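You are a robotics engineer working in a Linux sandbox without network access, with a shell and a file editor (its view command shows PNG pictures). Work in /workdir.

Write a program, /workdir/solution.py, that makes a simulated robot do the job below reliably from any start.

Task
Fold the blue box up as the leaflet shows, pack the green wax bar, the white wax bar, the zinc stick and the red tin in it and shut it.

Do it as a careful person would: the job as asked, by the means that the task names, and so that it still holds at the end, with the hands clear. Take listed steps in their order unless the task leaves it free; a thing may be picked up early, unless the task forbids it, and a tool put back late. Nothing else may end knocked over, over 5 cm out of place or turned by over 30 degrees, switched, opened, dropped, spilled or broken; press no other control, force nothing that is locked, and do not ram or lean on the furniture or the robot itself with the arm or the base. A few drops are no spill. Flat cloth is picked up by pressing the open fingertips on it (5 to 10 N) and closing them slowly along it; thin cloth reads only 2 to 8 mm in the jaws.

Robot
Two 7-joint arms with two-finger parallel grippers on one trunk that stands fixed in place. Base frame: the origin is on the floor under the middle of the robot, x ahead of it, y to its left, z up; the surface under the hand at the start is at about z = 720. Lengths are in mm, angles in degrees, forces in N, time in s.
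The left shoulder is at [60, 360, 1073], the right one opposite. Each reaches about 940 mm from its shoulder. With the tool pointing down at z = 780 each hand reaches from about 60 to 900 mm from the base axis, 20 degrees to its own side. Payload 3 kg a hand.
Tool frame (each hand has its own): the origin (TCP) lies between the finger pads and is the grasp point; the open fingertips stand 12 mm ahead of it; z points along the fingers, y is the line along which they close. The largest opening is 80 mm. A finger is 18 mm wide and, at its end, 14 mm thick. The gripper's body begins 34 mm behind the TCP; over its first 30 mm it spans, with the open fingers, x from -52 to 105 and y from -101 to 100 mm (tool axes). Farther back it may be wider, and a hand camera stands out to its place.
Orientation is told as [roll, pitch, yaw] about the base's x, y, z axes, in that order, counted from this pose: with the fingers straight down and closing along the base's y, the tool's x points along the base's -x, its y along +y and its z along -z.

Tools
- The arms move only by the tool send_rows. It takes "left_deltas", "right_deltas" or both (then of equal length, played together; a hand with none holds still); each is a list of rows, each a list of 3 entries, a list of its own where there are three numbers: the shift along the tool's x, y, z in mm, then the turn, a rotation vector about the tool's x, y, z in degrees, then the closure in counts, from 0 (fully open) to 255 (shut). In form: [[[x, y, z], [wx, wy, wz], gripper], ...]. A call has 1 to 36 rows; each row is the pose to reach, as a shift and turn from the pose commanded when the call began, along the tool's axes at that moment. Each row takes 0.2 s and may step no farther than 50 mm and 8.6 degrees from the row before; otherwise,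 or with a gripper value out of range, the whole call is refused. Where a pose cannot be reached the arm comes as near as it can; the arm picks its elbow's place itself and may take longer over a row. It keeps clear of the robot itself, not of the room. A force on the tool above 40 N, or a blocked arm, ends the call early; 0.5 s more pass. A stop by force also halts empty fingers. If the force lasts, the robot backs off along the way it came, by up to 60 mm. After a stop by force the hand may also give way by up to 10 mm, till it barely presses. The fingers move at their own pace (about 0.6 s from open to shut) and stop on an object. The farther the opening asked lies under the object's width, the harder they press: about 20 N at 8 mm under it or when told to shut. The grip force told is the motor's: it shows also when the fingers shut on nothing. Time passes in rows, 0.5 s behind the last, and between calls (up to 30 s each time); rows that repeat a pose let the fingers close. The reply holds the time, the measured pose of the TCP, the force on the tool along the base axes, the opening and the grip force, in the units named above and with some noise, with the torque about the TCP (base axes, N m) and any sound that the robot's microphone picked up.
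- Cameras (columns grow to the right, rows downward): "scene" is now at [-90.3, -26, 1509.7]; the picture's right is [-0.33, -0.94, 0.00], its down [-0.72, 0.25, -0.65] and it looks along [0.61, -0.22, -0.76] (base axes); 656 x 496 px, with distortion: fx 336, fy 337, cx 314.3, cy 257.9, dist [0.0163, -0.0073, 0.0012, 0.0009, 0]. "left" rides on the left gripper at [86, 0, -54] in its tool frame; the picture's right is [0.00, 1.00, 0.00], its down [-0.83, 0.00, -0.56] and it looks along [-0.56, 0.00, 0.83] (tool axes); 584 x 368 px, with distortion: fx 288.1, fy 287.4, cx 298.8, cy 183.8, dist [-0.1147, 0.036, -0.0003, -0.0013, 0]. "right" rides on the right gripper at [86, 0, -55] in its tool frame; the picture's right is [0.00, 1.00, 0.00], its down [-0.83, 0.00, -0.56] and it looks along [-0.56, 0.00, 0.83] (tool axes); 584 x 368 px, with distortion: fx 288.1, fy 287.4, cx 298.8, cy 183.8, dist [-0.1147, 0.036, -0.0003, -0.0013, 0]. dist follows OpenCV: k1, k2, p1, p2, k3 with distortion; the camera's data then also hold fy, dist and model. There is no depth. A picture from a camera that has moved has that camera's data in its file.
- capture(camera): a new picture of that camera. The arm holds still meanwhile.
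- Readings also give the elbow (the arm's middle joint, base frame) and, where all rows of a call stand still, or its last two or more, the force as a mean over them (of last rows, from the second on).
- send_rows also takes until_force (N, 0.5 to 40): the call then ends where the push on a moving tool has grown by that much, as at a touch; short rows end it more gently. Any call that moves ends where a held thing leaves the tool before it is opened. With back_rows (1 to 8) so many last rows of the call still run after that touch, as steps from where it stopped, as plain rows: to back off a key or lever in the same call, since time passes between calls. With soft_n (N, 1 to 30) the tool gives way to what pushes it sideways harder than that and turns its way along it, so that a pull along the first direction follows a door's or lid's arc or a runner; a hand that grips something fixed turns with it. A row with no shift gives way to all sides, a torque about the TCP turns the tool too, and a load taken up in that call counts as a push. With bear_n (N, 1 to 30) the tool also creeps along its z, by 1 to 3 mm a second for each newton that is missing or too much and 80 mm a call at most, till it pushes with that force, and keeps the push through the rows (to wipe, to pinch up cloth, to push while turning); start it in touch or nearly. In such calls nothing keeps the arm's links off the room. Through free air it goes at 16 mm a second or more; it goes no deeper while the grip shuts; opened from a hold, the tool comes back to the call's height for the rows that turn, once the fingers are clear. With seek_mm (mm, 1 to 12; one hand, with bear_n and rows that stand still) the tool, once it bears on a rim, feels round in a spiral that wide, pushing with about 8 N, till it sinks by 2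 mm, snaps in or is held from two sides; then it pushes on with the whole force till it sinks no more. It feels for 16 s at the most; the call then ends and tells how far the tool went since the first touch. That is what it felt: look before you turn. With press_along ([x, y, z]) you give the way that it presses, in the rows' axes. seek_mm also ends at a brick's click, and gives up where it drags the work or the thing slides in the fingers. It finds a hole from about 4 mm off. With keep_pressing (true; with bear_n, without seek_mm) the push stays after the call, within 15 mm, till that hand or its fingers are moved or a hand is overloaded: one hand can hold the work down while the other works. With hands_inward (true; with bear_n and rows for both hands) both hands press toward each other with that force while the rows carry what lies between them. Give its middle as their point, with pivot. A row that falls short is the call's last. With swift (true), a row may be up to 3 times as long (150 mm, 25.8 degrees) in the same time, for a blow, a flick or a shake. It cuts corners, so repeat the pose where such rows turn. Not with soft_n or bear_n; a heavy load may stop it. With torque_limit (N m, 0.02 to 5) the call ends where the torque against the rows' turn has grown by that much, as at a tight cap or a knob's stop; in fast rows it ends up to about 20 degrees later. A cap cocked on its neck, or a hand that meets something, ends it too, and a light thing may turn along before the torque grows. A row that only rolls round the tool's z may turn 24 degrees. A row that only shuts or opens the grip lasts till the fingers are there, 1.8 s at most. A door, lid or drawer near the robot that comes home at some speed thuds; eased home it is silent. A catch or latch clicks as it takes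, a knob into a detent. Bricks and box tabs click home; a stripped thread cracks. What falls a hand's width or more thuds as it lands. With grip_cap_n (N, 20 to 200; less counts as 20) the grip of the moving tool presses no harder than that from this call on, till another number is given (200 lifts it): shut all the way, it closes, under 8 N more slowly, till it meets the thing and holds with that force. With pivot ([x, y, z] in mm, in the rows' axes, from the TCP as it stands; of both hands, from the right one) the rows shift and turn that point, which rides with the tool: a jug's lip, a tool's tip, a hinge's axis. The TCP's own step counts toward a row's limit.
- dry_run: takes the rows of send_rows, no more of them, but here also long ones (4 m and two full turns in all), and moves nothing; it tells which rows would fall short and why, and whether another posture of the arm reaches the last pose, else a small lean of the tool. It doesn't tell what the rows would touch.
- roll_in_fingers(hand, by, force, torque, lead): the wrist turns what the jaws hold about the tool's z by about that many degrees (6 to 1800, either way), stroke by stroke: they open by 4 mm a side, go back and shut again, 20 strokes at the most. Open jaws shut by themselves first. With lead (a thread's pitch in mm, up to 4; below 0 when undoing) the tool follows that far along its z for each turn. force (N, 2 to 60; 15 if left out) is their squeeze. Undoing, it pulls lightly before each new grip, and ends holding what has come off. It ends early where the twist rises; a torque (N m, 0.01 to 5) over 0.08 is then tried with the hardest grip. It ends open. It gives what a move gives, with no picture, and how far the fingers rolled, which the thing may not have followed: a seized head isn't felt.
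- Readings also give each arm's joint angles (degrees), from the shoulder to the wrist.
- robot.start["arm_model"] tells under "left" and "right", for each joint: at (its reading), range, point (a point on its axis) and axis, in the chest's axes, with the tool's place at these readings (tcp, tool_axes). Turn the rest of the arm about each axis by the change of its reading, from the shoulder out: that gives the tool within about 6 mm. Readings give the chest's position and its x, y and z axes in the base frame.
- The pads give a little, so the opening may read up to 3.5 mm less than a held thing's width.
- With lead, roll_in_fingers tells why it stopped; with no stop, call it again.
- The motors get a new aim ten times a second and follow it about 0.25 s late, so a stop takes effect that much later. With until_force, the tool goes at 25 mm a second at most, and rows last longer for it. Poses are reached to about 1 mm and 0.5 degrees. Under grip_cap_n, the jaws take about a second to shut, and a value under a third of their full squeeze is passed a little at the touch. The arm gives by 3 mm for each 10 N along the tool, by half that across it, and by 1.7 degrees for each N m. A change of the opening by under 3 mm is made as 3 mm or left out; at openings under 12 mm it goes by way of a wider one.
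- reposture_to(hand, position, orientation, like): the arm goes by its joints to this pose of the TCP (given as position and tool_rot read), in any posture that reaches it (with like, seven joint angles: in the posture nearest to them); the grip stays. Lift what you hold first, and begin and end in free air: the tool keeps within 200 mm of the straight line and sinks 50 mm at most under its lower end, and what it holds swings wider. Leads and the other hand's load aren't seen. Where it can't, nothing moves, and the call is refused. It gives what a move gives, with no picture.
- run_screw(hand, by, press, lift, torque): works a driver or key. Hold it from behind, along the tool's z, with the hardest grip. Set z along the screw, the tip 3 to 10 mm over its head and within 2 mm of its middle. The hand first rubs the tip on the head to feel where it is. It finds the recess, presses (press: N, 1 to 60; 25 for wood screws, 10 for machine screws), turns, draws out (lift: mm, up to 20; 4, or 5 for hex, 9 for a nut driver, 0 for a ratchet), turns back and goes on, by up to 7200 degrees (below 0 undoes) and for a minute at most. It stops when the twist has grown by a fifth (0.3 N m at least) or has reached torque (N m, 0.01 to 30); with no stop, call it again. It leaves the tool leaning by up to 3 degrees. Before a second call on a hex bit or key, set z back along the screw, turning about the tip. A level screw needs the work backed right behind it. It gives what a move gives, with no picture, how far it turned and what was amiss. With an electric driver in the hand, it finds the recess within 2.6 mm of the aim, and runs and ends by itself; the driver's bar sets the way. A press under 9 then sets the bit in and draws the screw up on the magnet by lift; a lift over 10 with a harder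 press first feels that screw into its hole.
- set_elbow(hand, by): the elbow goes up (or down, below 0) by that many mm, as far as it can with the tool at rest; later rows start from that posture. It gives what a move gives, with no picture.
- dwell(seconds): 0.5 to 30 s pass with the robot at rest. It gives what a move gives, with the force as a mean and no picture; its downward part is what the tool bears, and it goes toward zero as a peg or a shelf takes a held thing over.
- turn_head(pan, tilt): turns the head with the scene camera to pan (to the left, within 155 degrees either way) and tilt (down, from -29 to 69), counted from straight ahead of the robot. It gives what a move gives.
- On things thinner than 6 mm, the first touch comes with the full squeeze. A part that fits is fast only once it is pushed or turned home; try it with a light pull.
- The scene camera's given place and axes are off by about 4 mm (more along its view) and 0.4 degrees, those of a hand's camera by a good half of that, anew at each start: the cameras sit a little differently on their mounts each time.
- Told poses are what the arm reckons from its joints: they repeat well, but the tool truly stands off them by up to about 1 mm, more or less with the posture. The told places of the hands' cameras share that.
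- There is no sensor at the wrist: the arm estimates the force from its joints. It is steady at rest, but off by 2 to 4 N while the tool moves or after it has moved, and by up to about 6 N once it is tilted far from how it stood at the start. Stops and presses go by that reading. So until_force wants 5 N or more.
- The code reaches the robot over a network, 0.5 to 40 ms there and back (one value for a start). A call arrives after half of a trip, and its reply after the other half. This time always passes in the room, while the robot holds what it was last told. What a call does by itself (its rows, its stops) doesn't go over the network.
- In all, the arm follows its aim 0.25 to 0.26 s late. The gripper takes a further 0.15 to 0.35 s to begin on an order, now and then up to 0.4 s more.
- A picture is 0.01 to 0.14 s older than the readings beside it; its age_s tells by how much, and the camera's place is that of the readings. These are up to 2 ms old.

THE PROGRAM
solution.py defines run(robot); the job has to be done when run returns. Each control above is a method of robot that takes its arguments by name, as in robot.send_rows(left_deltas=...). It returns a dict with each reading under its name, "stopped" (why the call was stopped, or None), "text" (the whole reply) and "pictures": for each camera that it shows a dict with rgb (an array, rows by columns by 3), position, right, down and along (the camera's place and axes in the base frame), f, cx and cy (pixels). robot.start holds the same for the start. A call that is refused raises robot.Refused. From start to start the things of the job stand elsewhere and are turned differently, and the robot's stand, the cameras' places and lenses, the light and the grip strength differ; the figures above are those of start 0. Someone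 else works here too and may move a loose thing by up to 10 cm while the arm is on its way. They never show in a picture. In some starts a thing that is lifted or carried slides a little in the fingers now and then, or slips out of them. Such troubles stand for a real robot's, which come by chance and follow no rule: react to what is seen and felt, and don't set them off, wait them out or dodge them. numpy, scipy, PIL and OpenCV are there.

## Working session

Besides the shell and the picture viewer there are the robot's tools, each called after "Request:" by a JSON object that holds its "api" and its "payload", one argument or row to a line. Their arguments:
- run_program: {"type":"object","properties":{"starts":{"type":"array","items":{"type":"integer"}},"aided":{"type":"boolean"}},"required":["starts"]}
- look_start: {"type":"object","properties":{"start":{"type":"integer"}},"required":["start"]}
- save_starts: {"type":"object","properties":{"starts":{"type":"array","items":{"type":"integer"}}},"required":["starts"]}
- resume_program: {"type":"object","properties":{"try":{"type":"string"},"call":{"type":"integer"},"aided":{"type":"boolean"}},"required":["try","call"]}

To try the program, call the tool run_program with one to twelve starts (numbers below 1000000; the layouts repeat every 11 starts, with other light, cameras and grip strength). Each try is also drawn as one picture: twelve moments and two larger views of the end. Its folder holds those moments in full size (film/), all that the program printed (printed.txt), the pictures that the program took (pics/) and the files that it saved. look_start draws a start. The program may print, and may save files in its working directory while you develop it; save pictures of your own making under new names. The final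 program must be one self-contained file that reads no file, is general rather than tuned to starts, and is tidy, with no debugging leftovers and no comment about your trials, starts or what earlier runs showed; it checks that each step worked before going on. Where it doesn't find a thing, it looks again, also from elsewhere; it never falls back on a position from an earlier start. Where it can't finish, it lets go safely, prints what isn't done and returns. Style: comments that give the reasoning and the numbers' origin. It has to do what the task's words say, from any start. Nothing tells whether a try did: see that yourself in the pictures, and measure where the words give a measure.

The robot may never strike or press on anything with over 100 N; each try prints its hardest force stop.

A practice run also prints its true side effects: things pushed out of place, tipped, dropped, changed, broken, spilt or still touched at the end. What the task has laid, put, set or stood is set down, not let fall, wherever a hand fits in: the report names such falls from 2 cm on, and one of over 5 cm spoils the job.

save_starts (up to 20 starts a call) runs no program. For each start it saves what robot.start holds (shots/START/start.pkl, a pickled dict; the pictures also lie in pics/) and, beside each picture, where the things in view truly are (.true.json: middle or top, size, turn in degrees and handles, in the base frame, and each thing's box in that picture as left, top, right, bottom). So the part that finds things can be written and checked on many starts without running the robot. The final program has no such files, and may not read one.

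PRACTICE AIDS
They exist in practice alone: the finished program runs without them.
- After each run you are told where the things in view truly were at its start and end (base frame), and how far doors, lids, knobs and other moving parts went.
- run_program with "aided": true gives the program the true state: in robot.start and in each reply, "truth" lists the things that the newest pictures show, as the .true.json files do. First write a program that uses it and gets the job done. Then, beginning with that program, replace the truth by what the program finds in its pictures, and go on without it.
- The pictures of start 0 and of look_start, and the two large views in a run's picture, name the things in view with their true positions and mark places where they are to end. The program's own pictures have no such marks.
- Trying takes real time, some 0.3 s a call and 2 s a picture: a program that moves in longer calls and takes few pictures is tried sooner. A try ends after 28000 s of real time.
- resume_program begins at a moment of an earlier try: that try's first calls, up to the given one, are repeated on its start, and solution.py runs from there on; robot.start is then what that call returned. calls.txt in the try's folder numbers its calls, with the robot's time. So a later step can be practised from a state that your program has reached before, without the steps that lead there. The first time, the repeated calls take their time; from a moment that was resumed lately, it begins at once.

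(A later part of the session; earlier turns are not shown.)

```bash
cd /workdir; cat src/5_fold.py
```

```text
# ---------------------------------------------------------------- bending the card

def start_fold(hand, box, name, along, camera_side, extra=0.0):
    """Bend a flat panel to 40 degrees, so that it rests at about 20 and a finger gets under it.

    The inner finger pins the neighbouring panel to the table. The outer finger's pad
    bites the free edge, and the hand rocks about the inner fingertip. The 20 N bite
    would drag that fingertip, so the arm presses hard and also pulls inward, as far
    as the table's friction allows. Tells whether the edge stayed on the pad.
    """
    panel, press, pull = PANELS[name], 28, 6
    out, width = box.axes @ panel.out, panel.width + extra
    axis, R = np.cross(out, Z), upright(camera_side)
    pivot = box.at(*(panel.hinge + along)[:2], CARD) + (panel.width - 75 - FINGER) * out
    ray = pivot[:2] - SHOULDER[hand.name]
    level = -1.6  # the tilt with one fingertip on the card and one on the table
    offset = np.zeros(3)  # the command's lead over the true pose: it makes the forces

    def pose(jaw, tilt, outward=0.0, up=0.0, load=0.0):
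        # The fingertip's rounded corner lets the hand sink as it tilts.
        p = pivot + offset + outward * out + (up - 1.5 * ramp(tilt, 0, 8)) * Z
        p += rot(axis, tilt) @ ((FINGER + jaw / 2) * out + TIP * Z)
        # The wrist yields 1.7 degrees a N m to the off-centre load, and more toward the shoulder.
        lever = jaw / 2 - 12 + FINGER * ramp(tilt, -1, 3) - 15 * out[:2] @ ray / norm(ray)
        return p, rot(axis, tilt + 1.7e-3 * load * lever) @ R

    def correction(down=press, inward=pull):
        return GIVE * (hand.force() - down * Z - inward * out)

    # The outer fingertip comes down beside the edge and skims up to it, 1.2 mm over the table.
    skim = (75 + FINGER) * sin(3) + 1.2 - CARD
    hand.fly(*pose(75, -3, 7), 75)
    hand.move(*pose(75, -3, 7, skim + 5), hold=3)
    hand.tare()
    way = [pose(75, -3, 7, skim), pose(75, -3, -2, skim), pose(75, level, -2, -1.5)]
    offset -= 2 * out + 6 * Z
    hand.path([*way, pose(75, level, load=press / 2)], step=2.5, turn=0.7, hold=2)
    for _ in range(3):
        offset += correction()
        hand.move(*pose(75, level, load=press), step=3, hold=2)
        if norm(correction()) < 1:
            break
    if hand.point(TIP * Z)[2] > TABLE + CARD + 4:
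        raise Mishap("the fingers did not come down on flat card")
    # The jaws follow the edge like a spring. They close by 5 of the 7 mm asked, so the bite
    # fades before the steep panel can lever the inner finger loose.
    jaw = 74
    for _ in range(2):
        hand.move(*pose(jaw, level, load=press), jaw - 7, hold=1, grip_cap_n=20)
        slid, jaw = jaw - hand.read("gripper_width"), hand.read("gripper_width")
        pivot += slid * out
        if slid < 2.5:
            break
    note(hand, "bite")  # DEV
    offset += 0.6 * correction(press - 1)
    to_crease = jaw + 1.2 + FINGER - width  # the pad gives 1.2
    for angles in np.array_split(np.linspace(2, 40, 18), 3):
        way = []
        for angle in angles:
            # The pad's end rolls from the cut edge's middle to its lower corner.
            edge = np.array([to_crease + width * cos(angle) + CARD / 2 * sin(angle),
                             width * sin(angle) - CARD / 2 * (cos(angle) + ramp(angle, 17, 0))])
            jaw, tilt = norm(edge) - FINGER, bearing(edge)
            way.append(pose(jaw, tilt, load=press))
        hand.path(way, hold=2)
        offset += 0.8 * correction(press - 2)
    hand.dwell(5.5)
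    held = hand.read("gripper_force") > 2
    note(hand, "lifted %d" % held)  # DEV
    # Jaws that move under the full press jolt the arm; with none, they shoot the blank away.
    offset += GIVE * (pull - 2) * out
    offset[2] *= 0.4
    hand.move(*pose(jaw, tilt, load=press / 2), step=3, hold=1)
    hand.move(*pose(jaw + 2, tilt, load=press / 2), hand.read("gripper_width") + 3, hold=2)
    offset[2] = 0
    hand.path([pose(jaw + 2, tilt, up=2), pose(jaw + 2, tilt, 8, 5)], step=4)
    hand.rise(100)
    return held


def push_over(hand, box, name, along, camera_side, final):
    """Sweep a started panel over to that angle with the back of the shut fingers.

    The other hand holds the blank. It takes about 5 N, and up to 18 N for a side
    wall whose ears come down on their neighbours.
    """
    panel = PANELS[name]
    out, width, hinge = box.axes @ panel.out, panel.width, box.at(*panel.hinge + along)
    # Leaning out eases the start; under the flap it would lift the lid instead.
    leans = [3, 3, 3, 0] if name == "lid flap" else [9, 13, 13, 0]

    def pose(angle, gap=0):
        lean = np.interp(angle, [15, 35, 60, 84], leans)
        if angle <= 80:  # the finger's back bears on the panel's edge
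            outward = width * cos(angle) - 1 - 2 * ramp(angle, 80, 60)  # the arm gives
            up = max(lean / 2 - 0.5, width * sin(angle) - min(12, angle / 4))
        else:  # its corner bears on the panel's face
            lever = width - np.interp(angle, [95, 130], [13, 8])
            outward = lever * cos(angle) + 0.5 * sin(angle)
            up = lever * sin(angle) - CARD / 2 * cos(angle)
        turn = rot(np.cross(Z, out), lean)
        corner = hinge + (outward + gap) * out + up * Z
        return corner + turn @ (FINGER * out + TIP * Z), turn @ upright(camera_side)

    start = 65 if box[name] > 70 else 15
    p, R = pose(start, 9)
    hand.move(np.array([*p[:2], TABLE + 100]), R)
    hand.move(p, hold=1)
    hand.tare()
    for part in np.array_split(np.linspace(start, final, int((final - start) / 6)), 5):
        hand.path([pose(angle) for angle in part], step=5, hold=1)
        note(hand, "push%.0f" % part[-1])  # DEV
        if hand.force() @ out > 20:
            raise Mishap(f"the {name} does not give way")
    goal, normal = hand.p, out * sin(final) - Z * cos(final)
    for _ in range(6):
        short = (hand.pose()[0] - goal) @ normal
        if short < 0.5:
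            break
        spare = 26 - hand.force() @ normal
        hand.move(hand.p - min(1.15 * short, 0.33 * spare) * normal, hold=7)
    hand.dwell(SET_TIME)
    note(hand, "over %.1f" % short)  # DEV
    back = np.linspace(final, 0.5 * final, 7)
    hand.path([*map(pose, back[1:]), pose(back[-1], 7)], step=10)
    hand.rise(100)


def fold_ear(hand, box, side, end):
    """Swing an ear in about its upright crease with shut fingers; the blank is held."""
    ex, ey, _ = box.axes.T
    across, along = -SIDES[side] * ex, ey if end == "front" else -ey
    foot = box.at(0, 0, CARD / 2) - HALF_X * across - 66.5 * along
    # The wrist leans outward where the arm's reach allows, so that only the fingertip touches.
    lean = np.interp(norm(foot[:2] - SHOULDER[hand.name]), [345, 380, 750, 785], [2, 10, 10, 2])

    def pose(angle, gap=0):
        # A low push spares the side wall at first; a high one later keeps the ear's
        # tip from dipping into the floor's slot.
        height = np.interp(angle, [20, 55, 95, 130], [16, 22, 29, 26])
        turn = rot(np.cross(across, Z), lean * ramp(angle, 130, 70))
        # The finger's corners that can meet the ear: it widens from 15 mm above its end.
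        flare = FINGER + 0.65 * max(0, 23 - height)
        corners = np.array([turn @ (x * across + (up - TIP) * Z) + half * along
                            for x in (-9, 9)
                            for half, up in ((FINGER, 0), (FINGER, 15), (flare, 38 - height))])
        corners += (height + TIP - CARD / 2) * Z
        give = np.interp(angle, [0, 30, 90, 140], [6, 2, 6, 10])  # the side wall's own lean
        inward = across * cos(give) + Z * sin(give)
        ear = -cos(angle) * along + sin(angle) * inward
        normal = -sin(angle) * along - cos(angle) * inward
        contact = np.average(corners, axis=0, weights=np.exp(-corners @ normal / 2))
        wanted = [35 - contact @ ear, CARD / 2 + gap - min(corners @ normal), 0]
        p = foot + np.linalg.solve([ear, normal, Z], wanted) + (height + TIP - CARD / 2) * Z
        return p, turn @ upright(ex)

    hand.fly(*pose(-35, 7), 0)
    hand.move(*pose(-35, 7))
    for angles in (range(-30, 46, 15), range(60, 101, 10), np.linspace(110, 153, 4)):
        hand.path([pose(angle) for angle in angles], step=8, hold=1)
    hand.dwell(SET_TIME)
    note(hand, "ear")  # DEV
    hand.path([pose(angle) for angle in range(138, 60, -15)], step=10)
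    hand.rise(70)
    if end == "front":
        # A crease sticks within some 3 degrees. A slanting tap on the ear's top pulls the
        # side wall upright, so that the ear lies low enough for the wall to roll over it.
        base = foot - 8 * along + (TIP - CARD / 2) * Z
        hand.move(base + 17 * across + 58 * Z, upright(ex))
        hand.path([(base + x * across + z * Z,) for x, z in ((17, 48), (22, 43), (30, 37))],
                  step=6, hold=1)
        hand.move(base + 26 * across + 44 * Z)
    hand.rise(100)


def roll_front_wall(hand, holder, box):
    """Raise the front wall and roll the inner wall over the ears until its tabs sit home.

    Poses are told by the outer finger's pad end: how far it lies inside and above the
    front crease, with the hand's tilt and the jaw.
    """
    ex, ey, _ = box.axes.T

    def pose(inside, up, tilt, jaw, order=None):
        turn = rot(ex, tilt)
        p = box.at(0, inside - HALF_Y, up + CARD / 2) + turn @ (TIP * Z + jaw / 2 * ey)
        return p, turn @ upright(ex), jaw if order is None else order

    def on_arc(radius, angle, tilt, jaw=0, shift=0.0):
        """The same, told by where the inner finger's back corner lies about the crease."""
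        return pose(shift - radius * cos(angle) - (jaw + FINGER) * cos(tilt),
                    radius * sin(angle) - (jaw + FINGER) * sin(tilt), tilt, jaw)

    def go(*way, hold=1, **options):
        hand.path(way, step=6, turn=4, hold=hold, **options)
        note(hand, "roll")  # DEV

    # A wall that has sprung back from an earlier roll is already curled.
    curled = box["inner wall"] > 42
    holder.hold_down(box.at(0, 135 if curled else 45, CARD), ey, 16, 50)
    first = pose(-42, 24, 30, 50) if curled else on_arc(92, 1.6, 4)
    hand.fly(*first)
    hand.move(*first, hold=1)
    hand.tare()
    if curled:
        go(pose(-22, 28, 37, 50), pose(0, 30, 37, 50))
        go(pose(0, 30, 33, 42), pose(0, 30, 25, 35), hold=2)
        keys = [(0, 29, 14, 35), (0, 26, 5, 32)]
    else:
        # The edge holds on the finger's back only if it is pressed with about 7 N.
        shift = 0.0
        for _ in range(4):
            go(on_arc(81, 1.8, 4, shift=shift), hold=2)
            push = -hand.force() @ ey
            if 4 < push < 11:
                break
            shift += 0.33 * (7 - push)
        go(*(on_arc(*k, shift=shift) for k in ((79.5, 6, 11), (78, 12, 19), (75, 22, 28))))
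        go(on_arc(72, 35, 35), on_arc(70, 50, 37))
        go(on_arc(68, 65, 37), on_arc(67, 80, 37), on_arc(66, 92, 37))
        # The ears stop the front wall. The outer finger drops behind it, and the inner
        # one curls the rest over.
        go(*(on_arc(66, 92, 37, jaw) for jaw in (7, 14, 21, 28, 35)), hold=2)
        go(on_arc(66, 110, 37, 35))
        go(pose(-9, 31, 33, 35))
        go(pose(-6, 30, 25, 35))
        holder.rise(90)
        holder.move(holder.p + 100 * ey + 40 * Z)
        keys = [(-5, 29, 14, 35), (-4, 26, 5, 32)]
    for key in (*keys, (-1, 21, 0, 32), (-1, 15, 0, 32), (-1, 8, 0, 32)):
        go(pose(*key), hold=2, grip_cap_n=60)
        if hand.force()[2] > 27:
            raise Mishap("the inner wall jams on its way down")
    # The tabs slide along the floor. They would jam there if the inner pad did not rise a little.
    go(pose(-1, 10, 1, 28, 24), pose(-1, 10, 2, 24), hold=3)
    go(pose(-1, 10.5, 4, 21, 17), pose(-1, 11, 6, 17), hold=3)
    go(pose(-1, 11, 5, 13, 4), hold=0)
    # Rocking the hand forward walks them to the slots, and rocking it back rubs them in.
    for _ in range(5):
        go(pose(-1, 11, 4, 10, 4), hold=4)
        go(pose(-1.5, 10, 0, 10, 4), pose(-2.5, 8, -4, 10, 4), pose(-3.5, 6, -8, 10, 4), hold=4)
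        if "click" in hand.link.reply["text"]:
            break
        go(pose(-3, 9, -5, 10, 4), hold=2)
    go(pose(-2, 9, -2, 10, 4))
    go(pose(-2, 9, -2, 10, 60), hold=6)
    hand.rise(110)


def raise_back_wall(hand, box):
    """Swing the lid and the back wall up by the near wing; the tray is held."""
    ex, ey, _ = box.axes.T
    grip = leaning(-ey, -42)  # halves the swing between leaning back and leaning forward

    def pose(wall, lid, back=0, jaw=None):
        turn = rot(ex, wall + lid)
        crease = box.at(0, HALF_Y, CARD / 2) + WALL * rot(ex, wall) @ ey
        return crease + turn @ (87 * ex + 98 * ey + 22 * Z - back * grip[:, 2]), turn @ grip, jaw

    now = box["back wall"], box["lid"]
    hand.fly(*pose(*now, 30, 24))
    hand.move(*pose(*now, 30))
    hand.move(*pose(*now), step=10)
    hand.move(*pose(*now, 0, 0), hold=5, grip_cap_n=30)
    way = [(wall, 0) for wall in range(int(now[0]) + 6, 43, 6)]
    way += [(50, -3), (58, -6), (66, -9), (74, -11), (82, -12), (90, -12)]
    hand.path([pose(*key) for key in way], step=20, hold=1)
    hand.dwell(SET_TIME)
    note(hand, "raised")  # DEV
    hand.path([pose(80, -9), pose(70, -5), pose(60, -2), pose(52, 0)], step=20, hold=1)
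    hand.move(*pose(52, 0, 0, 24), hold=4)
    hand.move(*pose(52, 0, 80))


def shut_lid(hand, helper, box):
    """Push the lid over while the helper backs the front wall and then tucks the flap in."""
    ex, ey, _ = box.axes.T

    def helping(y, z, lean):
        R = leaning(-ey, lean)
        return box.at(22, y, z) - R @ [-9, 0, TIP], R, 80

    def pushing(slope, behind=False):
        """The open hand with the lid at that slope: 0 is flat open, 180 shut."""
        lid = max(7 * ramp(slope, 37, 77), slope - 90)
        tilt = np.interp(slope, [164, 180], [30, 16])
        turn, ahead = rot(ex, slope), rot(ex, -tilt) @ -ey
        edge = (box.at(-22, HALF_Y, CARD / 2) + WALL * rot(ex, slope - lid) @ ey
                + turn @ (LID * ey - CARD / 2 * Z))
        if behind:  # the rear finger backs the back wall against the helper's push
            tip = edge - (LID + (80 * cos(tilt) - 2) / cos(slope)) * turn @ ey
        elif slope > 180 - tilt:  # the front fingertip presses on the lid
            tip = edge - 60 * turn @ ey
        else:  # the front finger's back pushes the lid
            overlap = np.interp(slope, [60, 100, 150], [14, 18, 46])
            tip = edge - overlap * rot(ex, max(slope, 90 - tilt)) @ ey - FINGER * ahead
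        R = rot(ex, -tilt) @ upright(ex)
        return tip - 40 * ahead - TIP * R[:, 2], R, 80

    helper.fly(*helping(-86, 37, 36))
    helper.move(*helping(-86, 37, 36))
    helper.move(*helping(-70, 37, 36), step=5)
    # The lid may have sagged to 28 degrees; the hand comes down well behind that.
    p, R, jaw = pushing(28)
    hand.fly(p + 25 * ey, R, jaw, height=290)
    hand.move(p + 25 * ey)
    for part in np.array_split(np.linspace(28, 163.5, 20), 5):
        hand.path([pushing(slope) for slope in part], step=15, hold=1, until_force=15)
        note(hand, "shut%.0f" % part[-1])  # DEV
    hand.move(*pushing(163.5, behind=True), step=3, hold=1)
    # The flap's tip now hangs just over the front wall.
    helper.path([helping(-88, 40, 36), helping(-84, 49, 15), helping(-76, 49, 15)], step=8)
    helper.path([helping(-70, 47.5, 15), helping(-63, 45, 15), helping(-56, 44.5, 15)],
                step=2, hold=2)
    note(helper, "tuck")  # DEV
    hand.path([pushing(slope, behind=True) for slope in (165, 167, 169, 171)], step=3, hold=2)
    note(hand, "171")  # DEV
    helper.path([helping(-80, 46, 15), helping(-110, 50, 30)], step=8)
    hand.path([pushing(slope, behind=True) for slope in (174, 177, 180.5)], step=3, hold=2)
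    hand.dwell(SET_TIME + 2)
    note(hand, "180")  # DEV
    hand.move(hand.p + 15 * Z + 3 * ey, step=3)
    hand.move(hand.p + 100 * Z + 60 * ey, step=15)
```

```bash
cd /workdir; cat src/6_job.py; sed -n 150,240p runs/118_start250/log.txt; ls runs/118_start250 | tail -70
```

```text
# ---------------------------------------------------------------- the job

EYE = 340.0  # from this height the hand camera sees the whole blank, at about 1 mm a pixel


class Job:
    def __init__(self, robot):
        self.robot, self.link = robot, Link(robot)
        self.left, self.right = self.link.left, self.link.right
        self.box, self.table, self.stations, self.picture = Box(), None, None, None
        self.bias = np.zeros(3)  # the right hand camera's offset on its mount, in the tool frame
        self.things = [Thing("green wax bar", (75, 48, 24), "green"),
                       Thing("white wax bar", (75, 48, 24), "white"),
                       Thing("zinc stick", (70, 27, 26), "yellow"),
                       Thing("red tin", (48, 48, 22), "red")]
        self.packed = []

    def until(self, aim, done, act, tries=4):
        """Act until a look shows that the aim is reached."""
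        for tried in range(tries + 1):
            try:
                if done():
                    return
                if tried < tries:
                    log("==", aim, "t%.0f" % self.link.reply["time"])  # DEV
                    act()
            except Mishap as mishap:
                print(f"Getting {aim}: {mishap}")
                log("MISHAP", str(mishap)[:70], "|", where(mishap))  # DEV
                self.let_go()
        raise GiveUp(f"could not get {aim}")

    def let_go(self):
        """Unload, open and lift whichever hand is down."""
        for hand in (self.right, self.left):
            for _ in range(3):
                p, R = hand.pose()
                jaw = hand.read("gripper_width")
                if p[2] > TABLE + 165:
                    break
                with suppress(Mishap):
                    hand.move(p + 2 * Z, R, step=4)
                    hand.set_jaw(min(80, jaw + 12) if jaw > 1.5 else 0, grip_cap_n=200)
                    hand.rise(170)
        if self.left.p[1] < 300:
            self.left_aside()

    def left_aside(self):
        """The left hand waits higher than the leaflet stands, out of the camera's view."""
        if self.left.p[1] > 700 and self.right.p[1] > -120:  # the wrists would meet
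            self.right.fly(np.array([500, -300, 0.0]), upright(-X), height=290)
        if norm(self.left.p[:2] - [410, 330]) > 5:
            self.left.fly(np.array([410, 330, 0.0]), upright(-X), height=320)

    def left_away(self):
        """The left hand leaves the whole table to the right one."""
        if self.left.p[1] < 700:
            self.left_aside()
            self.left.fly(np.array([200, 720, 0.0]), upright(rot(Z, 40) @ -X), height=320)

    # ------------------------------------------------------------ looking

    def overview(self, turn=0):
        """The head camera's picture with both arms out of its way."""
        self.left_away()
        aside = rot(Z, turn - 72)
        self.right.fly([*SHOULDER["right"], 0] + aside @ [440, 0, 0],
                       upright(aside @ rot(Z, 32) @ -X), height=290)
        reply = self.robot.capture(camera="scene")
        keep(reply, "scene", "scene", self)  # DEV
        return reply["pictures"]["scene"]

    def photograph(self, point, camera_side):
        """The right hand's picture from straight over that point, the fingers tipped aside."""
        R = leaning(camera_side, -22)
        p = [*point[:2], TABLE + EYE] + 22 * camera_side - R @ CAMERA
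        ray = p[:2] - SHOULDER["right"]
        p[:2] = SHOULDER["right"] + ray * np.clip(norm(ray), 370, 700) / norm(ray)  # within reach
        self.right.fly(p, R, 80)
        reply = self.robot.capture(camera="right")
        keep(reply, "right", "hand", self)  # DEV
        self.picture = Picture(reply["pictures"]["right"], R @ self.bias)
        for k in (-1, 1):  # the pale fingers could pass for the white bar
            self.picture.paint_over(p + [[x, k * y, z] for x in (-11, 11) for y, z in (
                (38, 6), (57, 6), (74, -34), (38, -34))] @ R.T)
        return self.picture

    def easier(self, point, camera_side):
        """That side or its opposite, whichever twists the right wrist less."""
        return min(camera_side, -camera_side,
                   key=lambda side: abs(self.right.twist(point, upright(side))))

    def look(self, *bent):
        """Measure the box from above. If it is not where it was, search for it."""
        box = self.box
        y = 170 if "lid flap" in bent else 50  # from afar, a half raised flap would look flat
        for attempt in range(4):
            known, middle = dict(box.state), box.at(0, y)
            picture = self.photograph(middle, self.easier(middle, box.axes[:, 0]))
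            found = box.fit(picture, bent)
            report(self, picture)  # DEV
            if found and norm(box.at(0, y) - middle) < 30:
                return
            if not found:
                box.state = known
                box.search(Picture(self.overview()) if attempt == 2 else picture, 45)
        raise GiveUp("the box does not look as it should")

    def views(self):
        """Pictures of the whole table: the head camera's, then the hand camera's along an arc."""
        for turn in (0, -35):
            yield Picture(self.overview(turn))
        for swing in (-35, -5, 25, 50):
            place = [*SHOULDER["right"], TABLE] + rot(Z, swing) @ [580, 0, 0]
            if lookup(self.table.room, [place])[0] > 60:
                yield self.photograph(place, rot(Z, swing) @ -Y)

    def look_for(self, thing, trail=()):
        """Measure a thing from straight above: where it was, along its trail, or anywhere."""
        table, free = self.table, self.table.room > 10
        for place in (thing.place, *trail, None):
            if place is None:
                if not any(thing.spot(view, table, free) for view in self.views()):
                    break
                place = thing.place
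            for _ in range(2):
                side = rot(Z, bearing(place[:2] - SHOULDER["right"])) @ -Y
                picture = self.photograph(place, side)
                if not thing.spot(picture, table, free & (norm(GRID - place) < 150)):
                    break
                thing.measure(picture, table)
                report_thing(thing)  # DEV
                if norm(thing.place - place) < 35:
                    return
                place = thing.place
        raise GiveUp(f"the {thing.name} is nowhere to be seen")

    def survey(self):
        """Find everything with the head camera, and learn how the hand camera sits."""
        box = self.box
        for turn in (0, 25, -35):
            data = self.overview(turn)
            scene = Picture(data)
            hidden = hidden_by_arms(scene, self.link)
            box.search(scene, 180)
            box.refine(scene, ["x", "y", "yaw"], (2, 2, 1, 1))
            with suppress(Mishap):
                table = self.table = Table(scene, hidden, box)
                found = [thing.spot(scene, table, table.room > 0) for thing in self.things]
                if all(found) and box.agreement(scene) > 0.55:
                    break
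        if self.table is None:
            raise GiveUp("the table does not show")
        from_head = box.at(0, 50)
        self.until("the blank measured by the hand camera", self.calibrate, self.look)
        error = box.at(0, 50) - from_head
        if norm(error) < 20:  # the head camera's own offset, which shifts the maps alike
            self.table = Table(Picture(data, error), hidden, box)
        for thing in self.things:
            if thing.place is None:
                self.look_for(thing)
        self.table.set_apart(self.things)
        self.stations = self.table.choose_stations()
        log("station", np.unique(list(self.stations.values()), axis=0).tolist(), "bias", self.bias, "head error", error)  # DEV

    def calibrate(self):
        """Seen with the hand turned half round, the blank shifts by twice the camera's offset.

        Its known size tells the camera's height.
        """
        box, seen = self.box, []
        middle = box.at(0, 50)
        side = -self.easier(middle, box.axes[:, 0])
        twist = self.right.twist(middle, upright(side))
        side = rot(Z, np.clip(twist, -140, 140) - twist) @ side
        for camera_side in (side, -side):
            picture = self.photograph(middle, camera_side)
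            box.refine(picture, ["x", "y", "z", "yaw"], (6, 5, 4, 3, 2, 1, 1, 1))
            seen.append(box.at(0, 50))
            agreement, box.state["z"] = box.agreement(picture), 0.0
            if agreement < 0.7:
                return False
        true = np.array([*np.mean(seen, axis=0)[:2], TABLE])
        if norm(true - seen[1]) > 18:
            return False
        self.bias = self.right.R.T @ (true - seen[1])
        box.state["x"] += true[0] - seen[1][0]
        box.state["y"] += true[1] - seen[1][1]
        return True

    # ------------------------------------------------------------ moving things

    def around(self, thing):
        """Points on the card's edges and on the tops of the other things."""
        edges = [np.linspace(outline, np.roll(outline, 1, 0), 24).reshape(-1, 3)
                 for outline, _ in self.box.sheets()]
        tops = [other.place + other.rim(other.yaw, grow) + other.size[2] * Z
                for other in self.things if other is not thing for grow in (0, -10)]
        return np.vstack(edges + tops)

    def choose_grip(self, thing, last, spans, shifts):
        """Tool axes, shift along the thing, width gripped, the jaws' play and the fingers' room.

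        The jaws span its width (1) or its length (0). The fingers keep clear of what
        lies near, and the wrist stays near the twist that it is to have at the last.
        """
        ray, solid = thing.place[:2] - SHOULDER["right"], self.around(thing)
        solid, grips = KDTree(solid[solid[:, 2] > TABLE + 9, :2]), {}
        turns = range(0, 360, 15 if thing.round else 180)
        for span, shift, turn, play in product(spans, shifts, turns, (22, 14, 10, 8)):
            width = thing.size[span]
            if width + play > 80 or abs(shift) > thing.size[1 - span] / 2 - 10:
                continue
            R = upright(rot(Z, thing.yaw + 90 * (1 - span) + turn) @ X)
            middle = thing.place + shift * R[:, 0]
            fingers = middle + np.outer([-1, 1], R[:, 1]) * (width + play + FINGER) / 2
            room = solid.query(fingers[:, :2])[0].min() - FINGER / 2
            twist = self.right.twist(middle, R)
            across_reach = abs(R[:2, 1] @ ray) / norm(ray) * short_of(760, norm(ray))
            cost = (50 * short_of(room, 10) - 10 * play + 4 * abs(shift)
                    + abs(twist - last) + 50 * short_of(145, abs(twist)) + 20 * across_reach
                    + 4 * short_of(lookup(self.table.room, [middle + R @ CAMERA])[0], 0))
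            grips[cost] = R, shift, width, play, room
        return grips[min(grips)]

    def carry(self, thing, goal, camera_side=None, by_ends=False):
        """Take a thing that was just measured, and set its foot down at the goal.

        It travels just high enough to pass the box's walls. If it stands on edge or
        allows no proper grip, it is taken in any way and only laid flat in the open.
        """
        hand, box = self.right, self.box
        last = -45 if camera_side is None else hand.twist(goal, upright(camera_side))
        R, shift, width, play, room = self.choose_grip(thing, last, [0 if by_ends else 1], [0])
        awkward = thing.standing or thing.misses > 1 or room < 0
        if awkward:
            goal, camera_side = self.table.choose_opening(thing.place, self.around(thing)), None
            R, shift, width, play, _ = self.choose_grip(thing, -45, [0, 1], range(-24, 25, 8))
        x, y, _ = box.axes.T @ (thing.place - box.at(0, 0))
        start = thing.place + CARD * Z * (abs(x) < 130 and -155 < y < 266)
        ray, first = start[:2] - SHOULDER["right"], hand.twist(start, R)
        # Taken by its ends, the stick is set so close to the back wall that the hand has to
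        # lean away from the lid.
        lean = -15 if by_ends else 0
        if camera_side is None:
            last = np.clip(first, -100, 100)
            # Beyond its upright reach the hand leans toward its shoulder.
            lean = 25 * ramp(norm(ray), 750, 810) * -np.sign(R[:2, 0] @ ray)
        grip, R = shift * R[:, 0], leaning(R[:, 0], lean)
        # The fingertips stay 11 mm over the thing's foot, and the gripper's body over its top.
        grip += max(16, thing.size[2] - 32) * Z - 7 * R[:, 2]
        log("carry", thing.name, "awkward" * int(awkward), thing.size, shift, width, play, goal)  # DEV
        hand.fly(start + grip, R, width + play, height=170)
        held = self.take(thing, start + grip, None if awkward else width)

        others = [other for other in self.things if other is not thing and other not in self.packed]
        way = self.table.choose_way(thing.place, np.array([*goal[:2], TABLE]), others)
        x, y, _ = ((way - box.at(0, 0)) @ box.axes).T
        past_lid = box["back wall"] > 10 and ((abs(x) < 210) & (y > 60)).any()
        height = 165 if past_lid else 49 if box["left side"] + box["right side"] > 20 else 36
        height += hand.p[2] - start[2] - grip[2]
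        swing = last + bearing(goal[:2] - SHOULDER["right"]) - first - bearing(ray)
        turns = [rot(Z, k * swing) for k in np.linspace(0, 1, len(way))]
        poses = [(p + turn @ grip + height * Z, turn @ R) for p, turn in zip(way, turns)]
        try:
            hand.move(*poses[0], step=12, holding=True)
            hand.path(poses[1:], step=25, turn=6, hold=1, holding=True)
            if hand.read("gripper_width") < held - 4:
                raise Mishap(f"the {thing.name} slipped out of the fingers")
            # A touch well above the goal means that something lies under it.
            short = hand.lower_to(goal + turns[-1] @ grip)
            log("set", thing.name, "short %.1f" % short, hand.read("gripper_width"))  # DEV
            if short > 12 and not awkward:
                hand.path(poses[::-1], step=25, turn=6, holding=True)
                raise Mishap(f"there is no room for the {thing.name} where it should go")
        except Mishap:
            thing.upset, thing.misses = True, 1
            if hand.read("gripper_width") > held - 4:
                hand.lower_to(np.array([*hand.p[:2], TABLE + grip[2]]))
            raise
        finally:
            thing.place = np.array([*hand.point(-R.T @ grip)[:2], TABLE])
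            thing.trail = way[::-4]
        thing.yaw += swing
        hand.move(None, None, min(80, held + 6 + 20 * awkward), hold=3)
        hand.move(hand.p + 30 * Z, step=10)
        if thing.standing:
            self.topple(thing)
        hand.rise(170)

    def take(self, thing, p, width):
        """Go down to p and grip; with no width given, grip whatever depth the fingers reach."""
        hand = self.right
        try:
< truncated lines 295-373 >
...d.fly(spot, upright(side), 30, height=170)
            hand.move(spot + 25 * Z)
            hand.lower_to(spot)
            hand.move(None, None, 0, hold=5, grip_cap_n=20)
        way = [(origin + turn @ (hand.p - middle), turn @ hand.R) for origin, turn in frames]
        try:
            hand.path(way, step=12, turn=4, hold=1, until_force=26)
        finally:
            reached = np.argmin([norm(p - hand.pose()[0]) for p, _ in way])
            box.state.update(zip(("x", "y", "yaw"), route[reached]))
        note(hand, "towed")  # DEV
        hand.set_jaw(max(hand.jaw, 30))
        hand.rise(130)

    def ready_for(self, name):
        """Whether the box lies nearly as well for the work on that panel as at its station."""
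        pose, station = self.box_pose(), self.stations[name]
        return (norm((pose - station)[:2]) < 20 and abs(wrap(pose[2] - station[2])) < 7
                and self.table.lack(pose, name) < self.table.lack(station, name) + 12)

    def settle(self, name):
        """Make sure, from the newest look, that the box is ready and nothing lies near it."""
        def tow_and_look():
            try:
                self.tow(name)
            except Mishap:
                self.let_go()
            self.look()

        x, y, _ = np.moveaxis((GRID - self.box.at(0, 0)) @ self.box.axes, -1, 0)
        near = (abs(x) < 200) & (abs(y - 60) < 280) & (self.table.room > 25)
        picture = self.picture
        for thing in self.things:
            seen = Thing(thing.name, thing.flat, thing.colour)
            if (thing not in self.packed and seen.spot(picture, self.table, near)
                    and norm(seen.place - thing.place) > 25):
                self.left_away()
                self.look_for(thing, [seen.place])
                self.clear_way(name)
        self.until("the box to where both arms reach it", lambda: self.ready_for(name),
                   tow_and_look, tries=10)

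    # ------------------------------------------------------------ the leaflet's steps

    def fold(self, name, along, final, enough, hold):
        """Bend a panel to the final angle, until it rests at no less than enough.

        The right hand works that far along its crease; the left one pins the blank at y = hold.
        """
        box, starts = self.box, 2
        ears = [ear for ear in EARS if PANELS[ear].parent == name]

        def camera_side():
            if PANELS[name].out[0]:
                return box.axes[:, 1]  # away from the left hand
            return self.easier(box.at(*PANELS[name].hinge), box.axes[:, 0])

        def done():
            self.left_aside()
            self.look(name, *ears)
            return box[name] >= enough

        def act():
            nonlocal starts
            self.settle(name)
            if starts and box[name] < 65:
                # From above, a started panel looks much like a flat one, so the grip has to tell.
                held = start_fold(self.right, box, name, along, camera_side())
                starts = 0 if held else starts - 1
                return
            starts = 2
            self.left_aside()
            waiting = box.at(0, 200), upright(camera_side()), 0, 130
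            self.right.fly(*waiting)
            lean = 15 if hold < -50 else 5
            self.left.hold_down(box.at(0, hold, CARD), -box.axes[:, 1], lean, 80, 29)
            push_over(self.right, box, name, along, camera_side(), final)
            self.right.fly(*waiting)

        self.until(f"the {name} folded up", done, act, tries=18)

    def raise_sides(self):
        self.clear_way("left side")
        for side in SIDES:
            self.fold(f"{side} side", 45 * Y, 152, 85, -100)

    def fold_ears(self, end):
        box, names = self.box, [f"{side} {end} ear" for side in SIDES]

        def done():
            self.left_aside()
            self.look(*names)
            return min(box[name] for name in names) >= 78

        def act():
            due = [name for name in WORK if name in names and box[name] < 78]
            self.settle(due[0])
            self.left_aside()
            if end == "front":
                self.right.hold_down(box.at(0, 135, CARD), box.axes[:, 1], 15, 80, 22)
            else:
                self.hold_front_wall()
            for name in filter(self.ready_for, due):
                fold_ear(self.left if end == "front" else self.right, box, name.split()[0], end)

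        self.until(f"the {end} ears folded in", done, act, tries=5)

    def hold_front_wall(self, lean=36):
        """The left hand pins the tray by its doubled front wall, leaning out of the other's way.

        The fingertips hold on the wall's outer edge, but would slide off its inner one.
        """
        box, ey = self.box, self.box.axes[:, 1]
        self.right.fly(box.at(0, 170), upright(box.axes[:, 0]), height=200)
        top = box.at(0, -HALF_Y - WALL * cos(box["front wall"]), WALL + CARD)
        self.left.hold_down(top + 1.5 * ey, -ey, lean, 80)
        note(self.left, "wall top")  # DEV

    def lock_front_wall(self):
        box, pressed = self.box, False

        def standing():
            return box["front wall"] > 80 and box["inner wall"] > 80

        def done():
            self.left_aside()
            self.look("front wall")
            return standing() and pressed

        def act():
            nonlocal pressed
            pressed = False
            self.settle("front wall")
            self.left_aside()
            if standing():  # a push on the wall's top clicks the tabs home
                self.hold_front_wall(lean=0)
                pressed = True
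            elif box["inner wall"] < 15:
                # The wall top is too narrow to stay flat, so the bend centres on its middle.
                self.right.fly(box.at(0, 200), upright(box.axes[:, 1]), height=130)
                start_fold(self.left, box, "inner wall", 0 * X, box.axes[:, 0], 5)
            else:
                roll_front_wall(self.left, self.right, box)

        self.until("the front wall rolled over and locked", done, act, tries=14)

    def fold_lid(self):
        """Wings and flap are creased against the table, before the back wall lifts them off it."""
        box = self.box
        self.fold("right lid wing", 52 * Y, 158, 89, 0)
        self.fold("left lid wing", 55 * Y, 158, 89, -20)  # the right forearm comes nearer here
        self.fold("lid flap", 0 * X, 102, 50, 0)
        self.clear_way("back wall")

        def done():
            self.left_aside()
            self.look("back wall")
            return box["back wall"] > 27

        def act():
            self.settle("back wall")
            self.left_aside()
            self.hold_front_wall()
            raise_back_wall(self.right, box)

        self.until("the back wall raised", done, act)

    def pack(self):
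        """The bars lie along the sides, the stick along the back, the tin between the bars."""
        box = self.box
        green, white, stick, tin = self.things
        self.left_away()

        def put(thing, x, y, camera_side, by_ends=False):
            def done():
                self.look()
                self.look_for(thing, thing.trail)
                askew = wrap(2 * (thing.yaw - box["yaw"] - 90 * (not by_ends))) / 2
                off = min(norm(thing.place - box.at(spread * x, y)) for spread in (1, 1.1, 1.2))
                return (off < 6 and (thing.round or abs(askew) < 7)
                        and not thing.standing and not thing.misses)

            def act():
                self.carry(thing, box.at(x, y, CARD), box.axes @ camera_side, by_ends)

            self.until(f"the {thing.name} packed", done, act, tries=10)
            self.packed.append(thing)

        def parted():
            self.look()
            for bar in (green, white):
                self.look_for(bar)
            return (white.place - green.place) @ box.axes[:, 0] > 103

        def part_bars():
            hand, gap = self.right, (green.place + white.place) / 2 + 27 * Z
            hand.fly(gap, upright(box.axes[:, 1]), 0, height=170)
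            hand.move(gap + 25 * Z)
            if hand.lower_to(gap) > 4:
                raise Mishap("the fingers did not get between the wax bars")
            # Long steps of the jaws would fling the bars into the way of the lid's wings.
            for jaw in (12, 16, 20, 24, 28, 32):
                hand.move(box.at(0, -11, 27), None, jaw, hold=1)
            hand.set_jaw(20)
            hand.rise(170)

        # The fingers need room beside the bars, so these are pushed apart afterwards.
        put(green, -42, -11, Y)
        put(white, 42, -11, Y)
        self.until("the wax bars pushed apart", parted, part_bars)
        lane = ((green.place + white.place) / 2 - box.at(0, 0)) @ box.axes[:, 0]
        put(stick, 0, 46, Y, by_ends=True)
        put(tin, lane, -11, X)

    def shut(self):
        box = self.box

        def done():
            self.left_aside()
            self.look("back wall")
            # Shut is 180; the pale band along the lid's edge makes it read up to 7 less.
            return box["back wall"] + box["lid"] > 169

        def act():
            self.settle("back wall")
            self.left_aside()
            shut_lid(self.right, self.left, box)

        self.until("the lid shut", done, act)

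    def steps(self):
        return [("find the box and the things", self.survey),
                ("raise the sides", self.raise_sides),
                ("fold the front ears in", lambda: self.fold_ears("front")),
                ("roll the front wall over", self.lock_front_wall),
                ("fold the back ears in", lambda: self.fold_ears("back")),
                ("fold the wings, the flap and the back wall", self.fold_lid),
                ("pack the four things", self.pack),
                ("shut the lid", self.shut)]


def run(robot):
    robot = spy(robot)  # DEV
    job = Job(robot)
    steps = job.steps()
    steps = resume(job, steps)  # DEV
    try:
        while steps:
            checkpoint(job, steps)  # DEV
            steps[0][1]()
            steps.pop(0)
        print("The box is folded, packed and shut.")
    except (GiveUp, Mishap, robot.Refused) as trouble:
        print(f"Stopped: {trouble}. Not done: " + "; ".join(name for name, _ in steps) + ".")
        log(traceback.format_exc())  # DEV
    try:
        job.let_go()
    except (Mishap, robot.Refused) as trouble:
        print(f"The hands could not be moved clear: {trouble}")
look 508 a0.99 ERR[ 2.1  0.1 -0.1] fl66 |  fl65
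look 510 a0.96 fl63 | 
== the back wall raised t983
    wall top 516 l -0 -68 56 F 1 -1 23 w80 
    raised 523 r 87 68 141 F 2 3 -3 w3  L3
look 532 a0.96 ERR[ 2.2 -1.3 -0.2] B37 fl67 |  B38 L-0
##### pack the four things call 532 t1032
look 535 a0.96 | 
green 537 0.65 (79 -247)
== the green wax bar packed t1038
carry green wax bar  [75. 48. 24.] 0 48.0 22 [ 578.4 -185.1  723. ]
grip 47.0 15.9
set green wax bar short 0.0 47.0
look 551 a0.95 | [541 -206 -165]
green 553 0.66 (-42 -11)
look 555 a0.96 ERR[2.2 0.  0. ] | 
white 557 0.58 (-94 -237)
== the white wax bar packed t1074
carry white wax bar  [75. 48. 24.] 0 48.0 22 [ 499.8 -206.2  723. ]
grip 47.0 17.9
set white wax bar short 0.0 47.0
look 571 a0.96 | 
white 573 0.58 (41 -10)
look 575 a0.96 | 
green 577 0.65 (-42 -10)
white 579 0.58 (41 -10)
== the wax bars pushed apart t1106
look 594 a0.95 | 
green 596 0.67 (-60 -11)
white 598 0.58 (55 -10)
look 600 a0.95 ERR[ 2.6 -0.4 -0. ] | 
zinc  602 0.64 (-45 -332)
== the zinc stick packed t1136
carry zinc stick  [70. 27. 26.] 0 70.0 10 [ 555.5 -250.8  723. ]
grip 68.4 17.0
set zinc stick short 0.0 68.4
look 615 a0.95 ERR[ 2.2  0.5 -0.2] | 
zinc  617 0.66 (0 46)
look 619 a0.96 | 
red t 621 0.37 (51 -350)
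== the red tin packed t1168
carry red tin  [48. 48. 22.] 0 48.0 22 [ 542.2 -194.6  723. ]
grip 46.4 16.9
set red tin short -0.3 46.4
look 635 a0.95 ERR[ 2.3  0.5 -0.1] | 
red t 637 0.38 (-2 -11)
##### shut the lid call 637 t1197
look 640 a0.95 ERR[ 2.1 -0.3 -0. ] | 
== the lid shut t1202
    shut49 646 r -22 226 98 F -0 1 -2 w80 [542 -208 -165]
    shut78 647 r -21 159 130 F -3 3 -2 w80  L6
    shut106 648 r -22 94 127 F -2 4 1 w80  B91 L16
    shut135 649 r -22 59 89 F -1 2 2 w80  L45
   ! 650 row 5 (right): the force changed
MISHAP stopped in row 5 (right hand): the force on the tool changed by as muc | shut_lid
look 659 a0.95 ERR[ 2.6 -1.5 -0.1] B53 L33 |  B50 L35
== the lid shut t1241
    shut49 666 r -22 226 97 F -2 0 -2 w80 [543 -211 -165]
    shut78 667 r -22 160 131 F -0 3 -1 w80 
    shut106 668 r -22 93 126 F -1 1 1 w80  B69 L46
    shut135 669 r -22 59 89 F -1 1 -1 w80  B81 L58
   ! 670 row 5 (right): the force changed
MISHAP stopped in row 5 (right hand): the force on the tool changed by as muc | shut_lid
look 679 a0.94 ERR[ 2.8 -2.5 -0.2] B56 Wl99 |  B51 L37
== the lid shut t1279
    shut49 685 r -22 226 97 F 0 1 -2 w80 [545 -215 -165]
    shut78 686 r -22 160 131 F -0 1 -2 w80 
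    shut106 687 r -22 93 126 F -0 1 -0 w80  B67 L47
    shut135 688 r -21 59 89 F -0 0 1 w80  B80 L59
   ! 689 row 5 (right): the force changed
MISHAP stopped in row 5 (right hand): the force on the tool changed by as muc | shut_lid
look 698 a0.94 ERR[ 2.  -1.9 -0.3] L37 |  B51 L38
== the lid shut t1318
    shut49 704 r -21 226 97 F -3 1 -1 w80 [546 -219 -165]
    shut78 705 r -22 160 131 F -2 0 -2 w80 
    shut106 706 r -22 93 126 F -3 3 -2 w80  B67 L48
    shut135 707 r -22 59 89 F -1 2 -2 w80  B79 L60
   ! 708 row 5 (right): the force changed
MISHAP stopped in row 5 (right hand): the force on the tool changed by as muc | shut_lid
look 717 a0.95 ERR[ 2.3 -3.2 -0.3] F81 fl63 |  B51 L38
Traceback (most recent call last):
  File "solution.py", line 1728, in run
    steps[0][1]()
    ~~~~~~~~~~~^^
  File "solution.py", line 1707, in shut
    self.until("the lid shut", done, act)
    ~~~~~~~~~~^^^^^^^^^^^^^^^^^^^^^^^^^^^
  File "solution.py", line 1137, in until
    raise GiveUp(f"could not get {aim}")
<run_path>.GiveUp: could not get the lid shut

d008_hand.pkl
d010_hand.pkl
d024_hand.pkl
d026_hand.pkl
d040_hand.pkl
d042_hand.pkl
d057_hand.pkl
d059_hand.pkl
d073_hand.pkl
d077_hand.pkl
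d090_hand.pkl
d110_hand.pkl
d139_hand.pkl
d141_hand.pkl
d161_hand.pkl
d188_hand.pkl
d190_hand.pkl
d227_hand.pkl
d229_hand.pkl
d250_hand.pkl
d271_hand.pkl
d313_hand.pkl
d326_hand.pkl
d328_hand.pkl
d361_hand.pkl
d363_hand.pkl
d382_hand.pkl
d410_hand.pkl
d412_hand.pkl
d432_hand.pkl
d459_hand.pkl
d461_hand.pkl
d481_hand.pkl
d508_hand.pkl
d510_hand.pkl
d532_hand.pkl
d535_hand.pkl
d537_hand.pkl
d551_hand.pkl
d553_hand.pkl
d555_hand.pkl
d557_hand.pkl
d571_hand.pkl
d573_hand.pkl
d575_hand.pkl
d577_hand.pkl
d579_hand.pkl
d594_hand.pkl
d596_hand.pkl
d598_hand.pkl
d600_hand.pkl
d602_hand.pkl
d615_hand.pkl
d617_hand.pkl
d619_hand.pkl
d621_hand.pkl
d635_hand.pkl
d637_hand.pkl
d640_hand.pkl
d659_hand.pkl
d679_hand.pkl
d698_hand.pkl
d717_hand.pkl
film
film.png
log.txt
pics
printed.txt
solution.py
table.z
```

```bash
cd /workdir; cat src/1_head.py src/2_arm.py; cat dev/sheet.py; cat dev/build.py
```

```text
"""Fold the blue mailer box, pack four things in it and shut it.

The leaflet's way: sides up, front ears in, front wall up and rolled over until
its tabs sit in the floor's slots, back ears in, back wall up, wings and flap
folded, lid shut with wings and flap inside. The program keeps to it, except
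that wings and flap are creased just before the back wall goes up, while the
table still backs the lid.

A crease keeps only about 0.6 of the angle it was bent to, so a panel that has
to stand by itself is bent to some 150 degrees. The flap is left springy on
purpose: wedged against the front wall, it is what holds the lid shut.

Units are mm, degrees, N and s. Box frame: origin on the table under the middle
of the floor, y toward the lid, z up.
"""
import re
from contextlib import suppress
from itertools import product

import cv2
import numpy as np
from scipy.ndimage import distance_transform_edt, label, map_coordinates
from scipy.optimize import minimize
from scipy.spatial import KDTree
from scipy.spatial.transform import Rotation

TABLE = 720.0
X, Y, Z = np.eye(3)
SHOULDER = {"left": np.array([60.0, 360.0]), "right": np.array([60.0, -360.0])}
TIP, FINGER = 12.0, 14.0  # a fingertip's lead over the TCP, and its thickness
DOWN = np.diag([-1.0, 1.0, -1.0])  # the tool's axes at roll = pitch = yaw = 0
CAMERA = np.array([86.0, 0.0, -55.0])  # the hand camera, in the tool frame
GIVE = np.array([0.3, 0.3, 0.42])  # how far an arm and the card under it yield, mm per N
SET_TIME = 7.0  # a held crease takes its set with a time constant of about 3 s


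class Mishap(Exception):
    """A step went wrong in a way that a new look and another go may mend."""


class OutOfReach(Mishap):
    """The arm cannot get to a pose from the posture it is in."""


class GiveUp(Exception):
    """The job cannot be finished."""


def sin(angle):
    return np.sin(np.radians(angle))


def cos(angle):
    return np.cos(np.radians(angle))


def bearing(v):
    return np.degrees(np.arctan2(v[1], v[0]))


def wrap(angle):
    return (angle + 180) % 360 - 180


def norm(v):
    return np.linalg.norm(v, axis=-1)


def rot(axis, angle):
    return cv2.Rodrigues(np.radians(angle) * np.asarray(axis, float))[0]


def upright(camera_side):
    """Tool axes with the fingers straight down and the hand camera on that side."""
    return np.stack([camera_side, np.cross(-Z, camera_side), -Z], axis=1)


def leaning(camera_side, angle):
    """As upright, with the wrist leaning toward the camera's side by that angle."""
    return upright(camera_side) @ rot(Y, -angle)


# ---------------------------------------------------------------- the arms

class Link:
    """The robot, its newest readings and its two hands."""

    def __init__(self, robot):
        self.robot, self.reply = robot, robot.start
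        self.left, self.right = Hand(self, "left"), Hand(self, "right")


class Hand:
    """One arm, driven by poses in the base frame: (p, R, jaw) is its command."""

    def __init__(self, link, name):
        self.link, self.robot, self.name = link, link.robot, name
        self.side = 1 if name == "right" else -1
        self.p, self.R = self.pose()
        self.jaw = self.read("gripper_width")
        self.zero = np.zeros(3)

    def read(self, what):
        return self.link.reply[f"{self.name}_{what}"]

    def pose(self):
        turn = Rotation.from_euler("xyz", self.read("tool_rot"), degrees=True)
        return np.array(self.read("position"), float), turn.as_matrix() @ DOWN

    def point(self, in_tool):
        """Where a point of the tool is measured to be."""
        p, R = self.pose()
        return p + R @ in_tool

    def tare(self):
        self.zero = np.array(self.read("contact_force"), float)

    def force(self):
        return self.read("contact_force") - self.zero

    def path(self, way, step=40.0, turn=8.0, hold=0, holding=False, **options):
        """Go through poses (p, R, jaw); R and jaw may be None or left out.

        Card that gives way between the jaws also reads as a held thing leaving
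        the tool, so that stop counts as a mishap only when holding is set.
        """
        poses = [(self.p, self.R, self.jaw)]
        for goal in way:
            p0, R0, _ = last = poses[-1]
            p, R, jaw = (old if new is None else new
                         for new, old in zip((*goal, None, None), last))
            swing = Rotation.from_matrix(R0.T @ R).as_rotvec(degrees=True)
            count = int(max(1, np.ceil(norm(p - p0) / step), np.ceil(norm(swing) / turn)))
            poses += [(p0 + (p - p0) * k, R0 @ rot(swing, k), jaw)
                      for k in np.arange(1, count + 1) / count]
        poses = poses[1:] + poses[-1:] * hold
        while poses:
            batch = poses[:36]
            rows = [[(self.R.T @ (p - self.p)).tolist(),
                     Rotation.from_matrix(self.R.T @ R).as_rotvec(degrees=True).tolist(),
                     int(round(np.clip(255 * (1 - jaw / 80), 0, 255)))] for p, R, jaw in batch]
            reply = self.robot.send_rows(**{self.name + "_deltas": rows}, **options)
            self.link.reply = reply
            self.p, self.R, self.jaw = batch[-1]
            played = len(batch)
            if reply["stopped"] or "out of reach" in reply["text"]:
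                self.p, self.R = self.pose()
                why = reply["stopped"]
                row = re.search(r"row (\d+).*held thing", why or "")
                if holding or not row:
                    self.jaw = self.jaw if holding else self.read("gripper_width")
                    raise Mishap(why) if why else OutOfReach(f"the {self.name} arm falls short")
                played = max(1, int(row.group(1)) - 1)
            poses = poses[played:]

    def move(self, p, R=None, jaw=None, **options):
        self.path([(p, R, jaw)], **options)

    def set_jaw(self, jaw, **options):
        """Open or shut on the spot; the first row lasts until the fingers are there."""
        self.move(None, None, jaw, hold=2, **options)
        return self.read("gripper_width")

    def dwell(self, seconds):
        self.link.reply = self.robot.dwell(seconds=seconds)

    def press(self, force):
        """Settle on a push straight down, with no sideways load left."""
        for trial in range(4):
            lack = force * Z - self.force()
            if trial and abs(lack[2]) < 2.5 and norm(lack[:2]) < 3.5:
                break
            self.move(self.p - GIVE * lack, step=4, hold=2)

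    def hold_down(self, point, camera_side, lean, jaw, force=24.0, height=110.0):
        """Pin the card to the table with the fingertips, the wrist leaning out of the way."""
        R, corner = leaning(camera_side, lean), np.array([9 * np.sign(lean), 0, TIP])
        p = point - R @ corner
        self.fly(p + 70 * Z, R, jaw, height)
        self.move(p + 8 * Z, hold=2)
        self.tare()
        self.move(p - 2 * Z, step=3, hold=2)
        self.press(force)
        if abs(self.point(corner)[2] - point[2]) > 6:
            raise Mishap(f"the {self.name} hand found no hold on the box")

    def lower_to(self, p):
        """Go down to p, or until the load touches; tell how far short of p that was."""
        try:
            self.move(p, step=5, hold=1, holding=True, until_force=7)
        except Mishap as mishap:
            if "force on the tool changed" not in str(mishap):
                raise
        return self.pose()[0][2] - p[2]

    def rise(self, height):
        """Take off any push gently, then go straight up to that height over the table."""
        p = self.pose()[0]
        if p[2] - self.p[2] > 2:
            self.move(p + 4 * Z, step=4)
        if self.p[2] < TABLE + height - 1:
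            with suppress(OutOfReach):  # the next flight finds another posture
                self.move(np.array([*self.p[:2], TABLE + height]))

    def twist(self, p, R):
        """How far that pose turns the last joint from the middle of its +-164 degrees.

        The hand is mounted 45 degrees off that middle.
        """
        Q = R @ DOWN
        yaw = bearing([Q[0, 0] + Q[1, 1], Q[1, 0] - Q[0, 1]])
        return wrap(yaw - bearing(p[:2] - SHOULDER[self.name]) - 45 * self.side)

    def fly(self, p, R, jaw=None, height=110.0):
        """Travel at that height to the spot over p, and leave the descent to the caller.

        The posture asked for swings the elbow outward, so the two wrists can
        work close together.
        """
        self.rise(min(height, 130))
        if jaw is not None and abs(jaw - self.read("gripper_width")) > 1.5:
            self.move(None, None, jaw, grip_cap_n=200)
        top = np.array([*p[:2], max(p[2], TABLE + height)])
        swing = self.side * bearing(p[:2] - SHOULDER[self.name])
        like = [swing - 35, 25, 35, 120, -21, 35, -45 - self.side * self.twist(p, R)]
        angles = Rotation.from_matrix(R @ DOWN).as_euler("xyz", degrees=True)
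        try:
            self.link.reply = self.robot.reposture_to(
                hand=self.name, position=top.tolist(), orientation=angles.tolist(), like=like)
        except self.robot.Refused:  # close to the shoulder, rows reach where this does not
            self.move(top, R)
        self.p, self.R = top, R
        if self.link.reply["stopped"]:
            self.p, self.R = self.pose()
            raise Mishap(self.link.reply["stopped"])


import pickle,cv2,numpy as np,glob,sys
def load(f):
    d=pickle.load(open(f,'rb')); d['pic']['rgb']=cv2.imdecode(d['pic']['rgb'],1); return d
def sheet(ims,n=3,out='/tmp/a.png'):
    H=max(i.shape[0] for i in ims); W=max(i.shape[1] for i in ims)
    ims=[np.pad(i,((0,H-i.shape[0]),(0,W-i.shape[1]),(0,0))) for i in ims]; ims+=[ims[0]*0]*(-len(ims)%n)
    cv2.imwrite(out,np.vstack([np.hstack(ims[i:i+n]) for i in range(0,len(ims),n)])[...,::-1])
if __name__=='__main__': sheet([load(f)['pic']['rgb'] for f in sys.argv[1:]])
"""build.py final | build.py [stop=N] [from=RUN:CALL] [extra=file]"""
import sys,glob,base64,py_compile,os
os.chdir('/workdir'); o=dict(a.split('=') for a in sys.argv[1:] if '=' in a)
s=''.join(open(f).read() for f in sorted(glob.glob('src/[0-9]*.py')))
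if 'final' in sys.argv: s=''.join(l for l in s.splitlines(True) if not l.rstrip().endswith('# DEV'))
else:
    st=None
    if 'from' in o:
        r,c=o['from'].split(':'); d=glob.glob('runs/%s*'%r)[0]; st=[base64.b64encode(open(d+'/'+f,'rb').read()) for f in('c%03d.pkl'%int(c),'table.z')]; print(d)
    s+=open('dev/dbg.py').read()+'STOP=%s\nSTATE=%r\n'%(o.get('stop',0),st)+(open(o['extra']).read() if 'extra' in o else '')
open('solution.py','w').write(s); py_compile.compile('solution.py',doraise=True); print(len(s.splitlines()),'lines')
```

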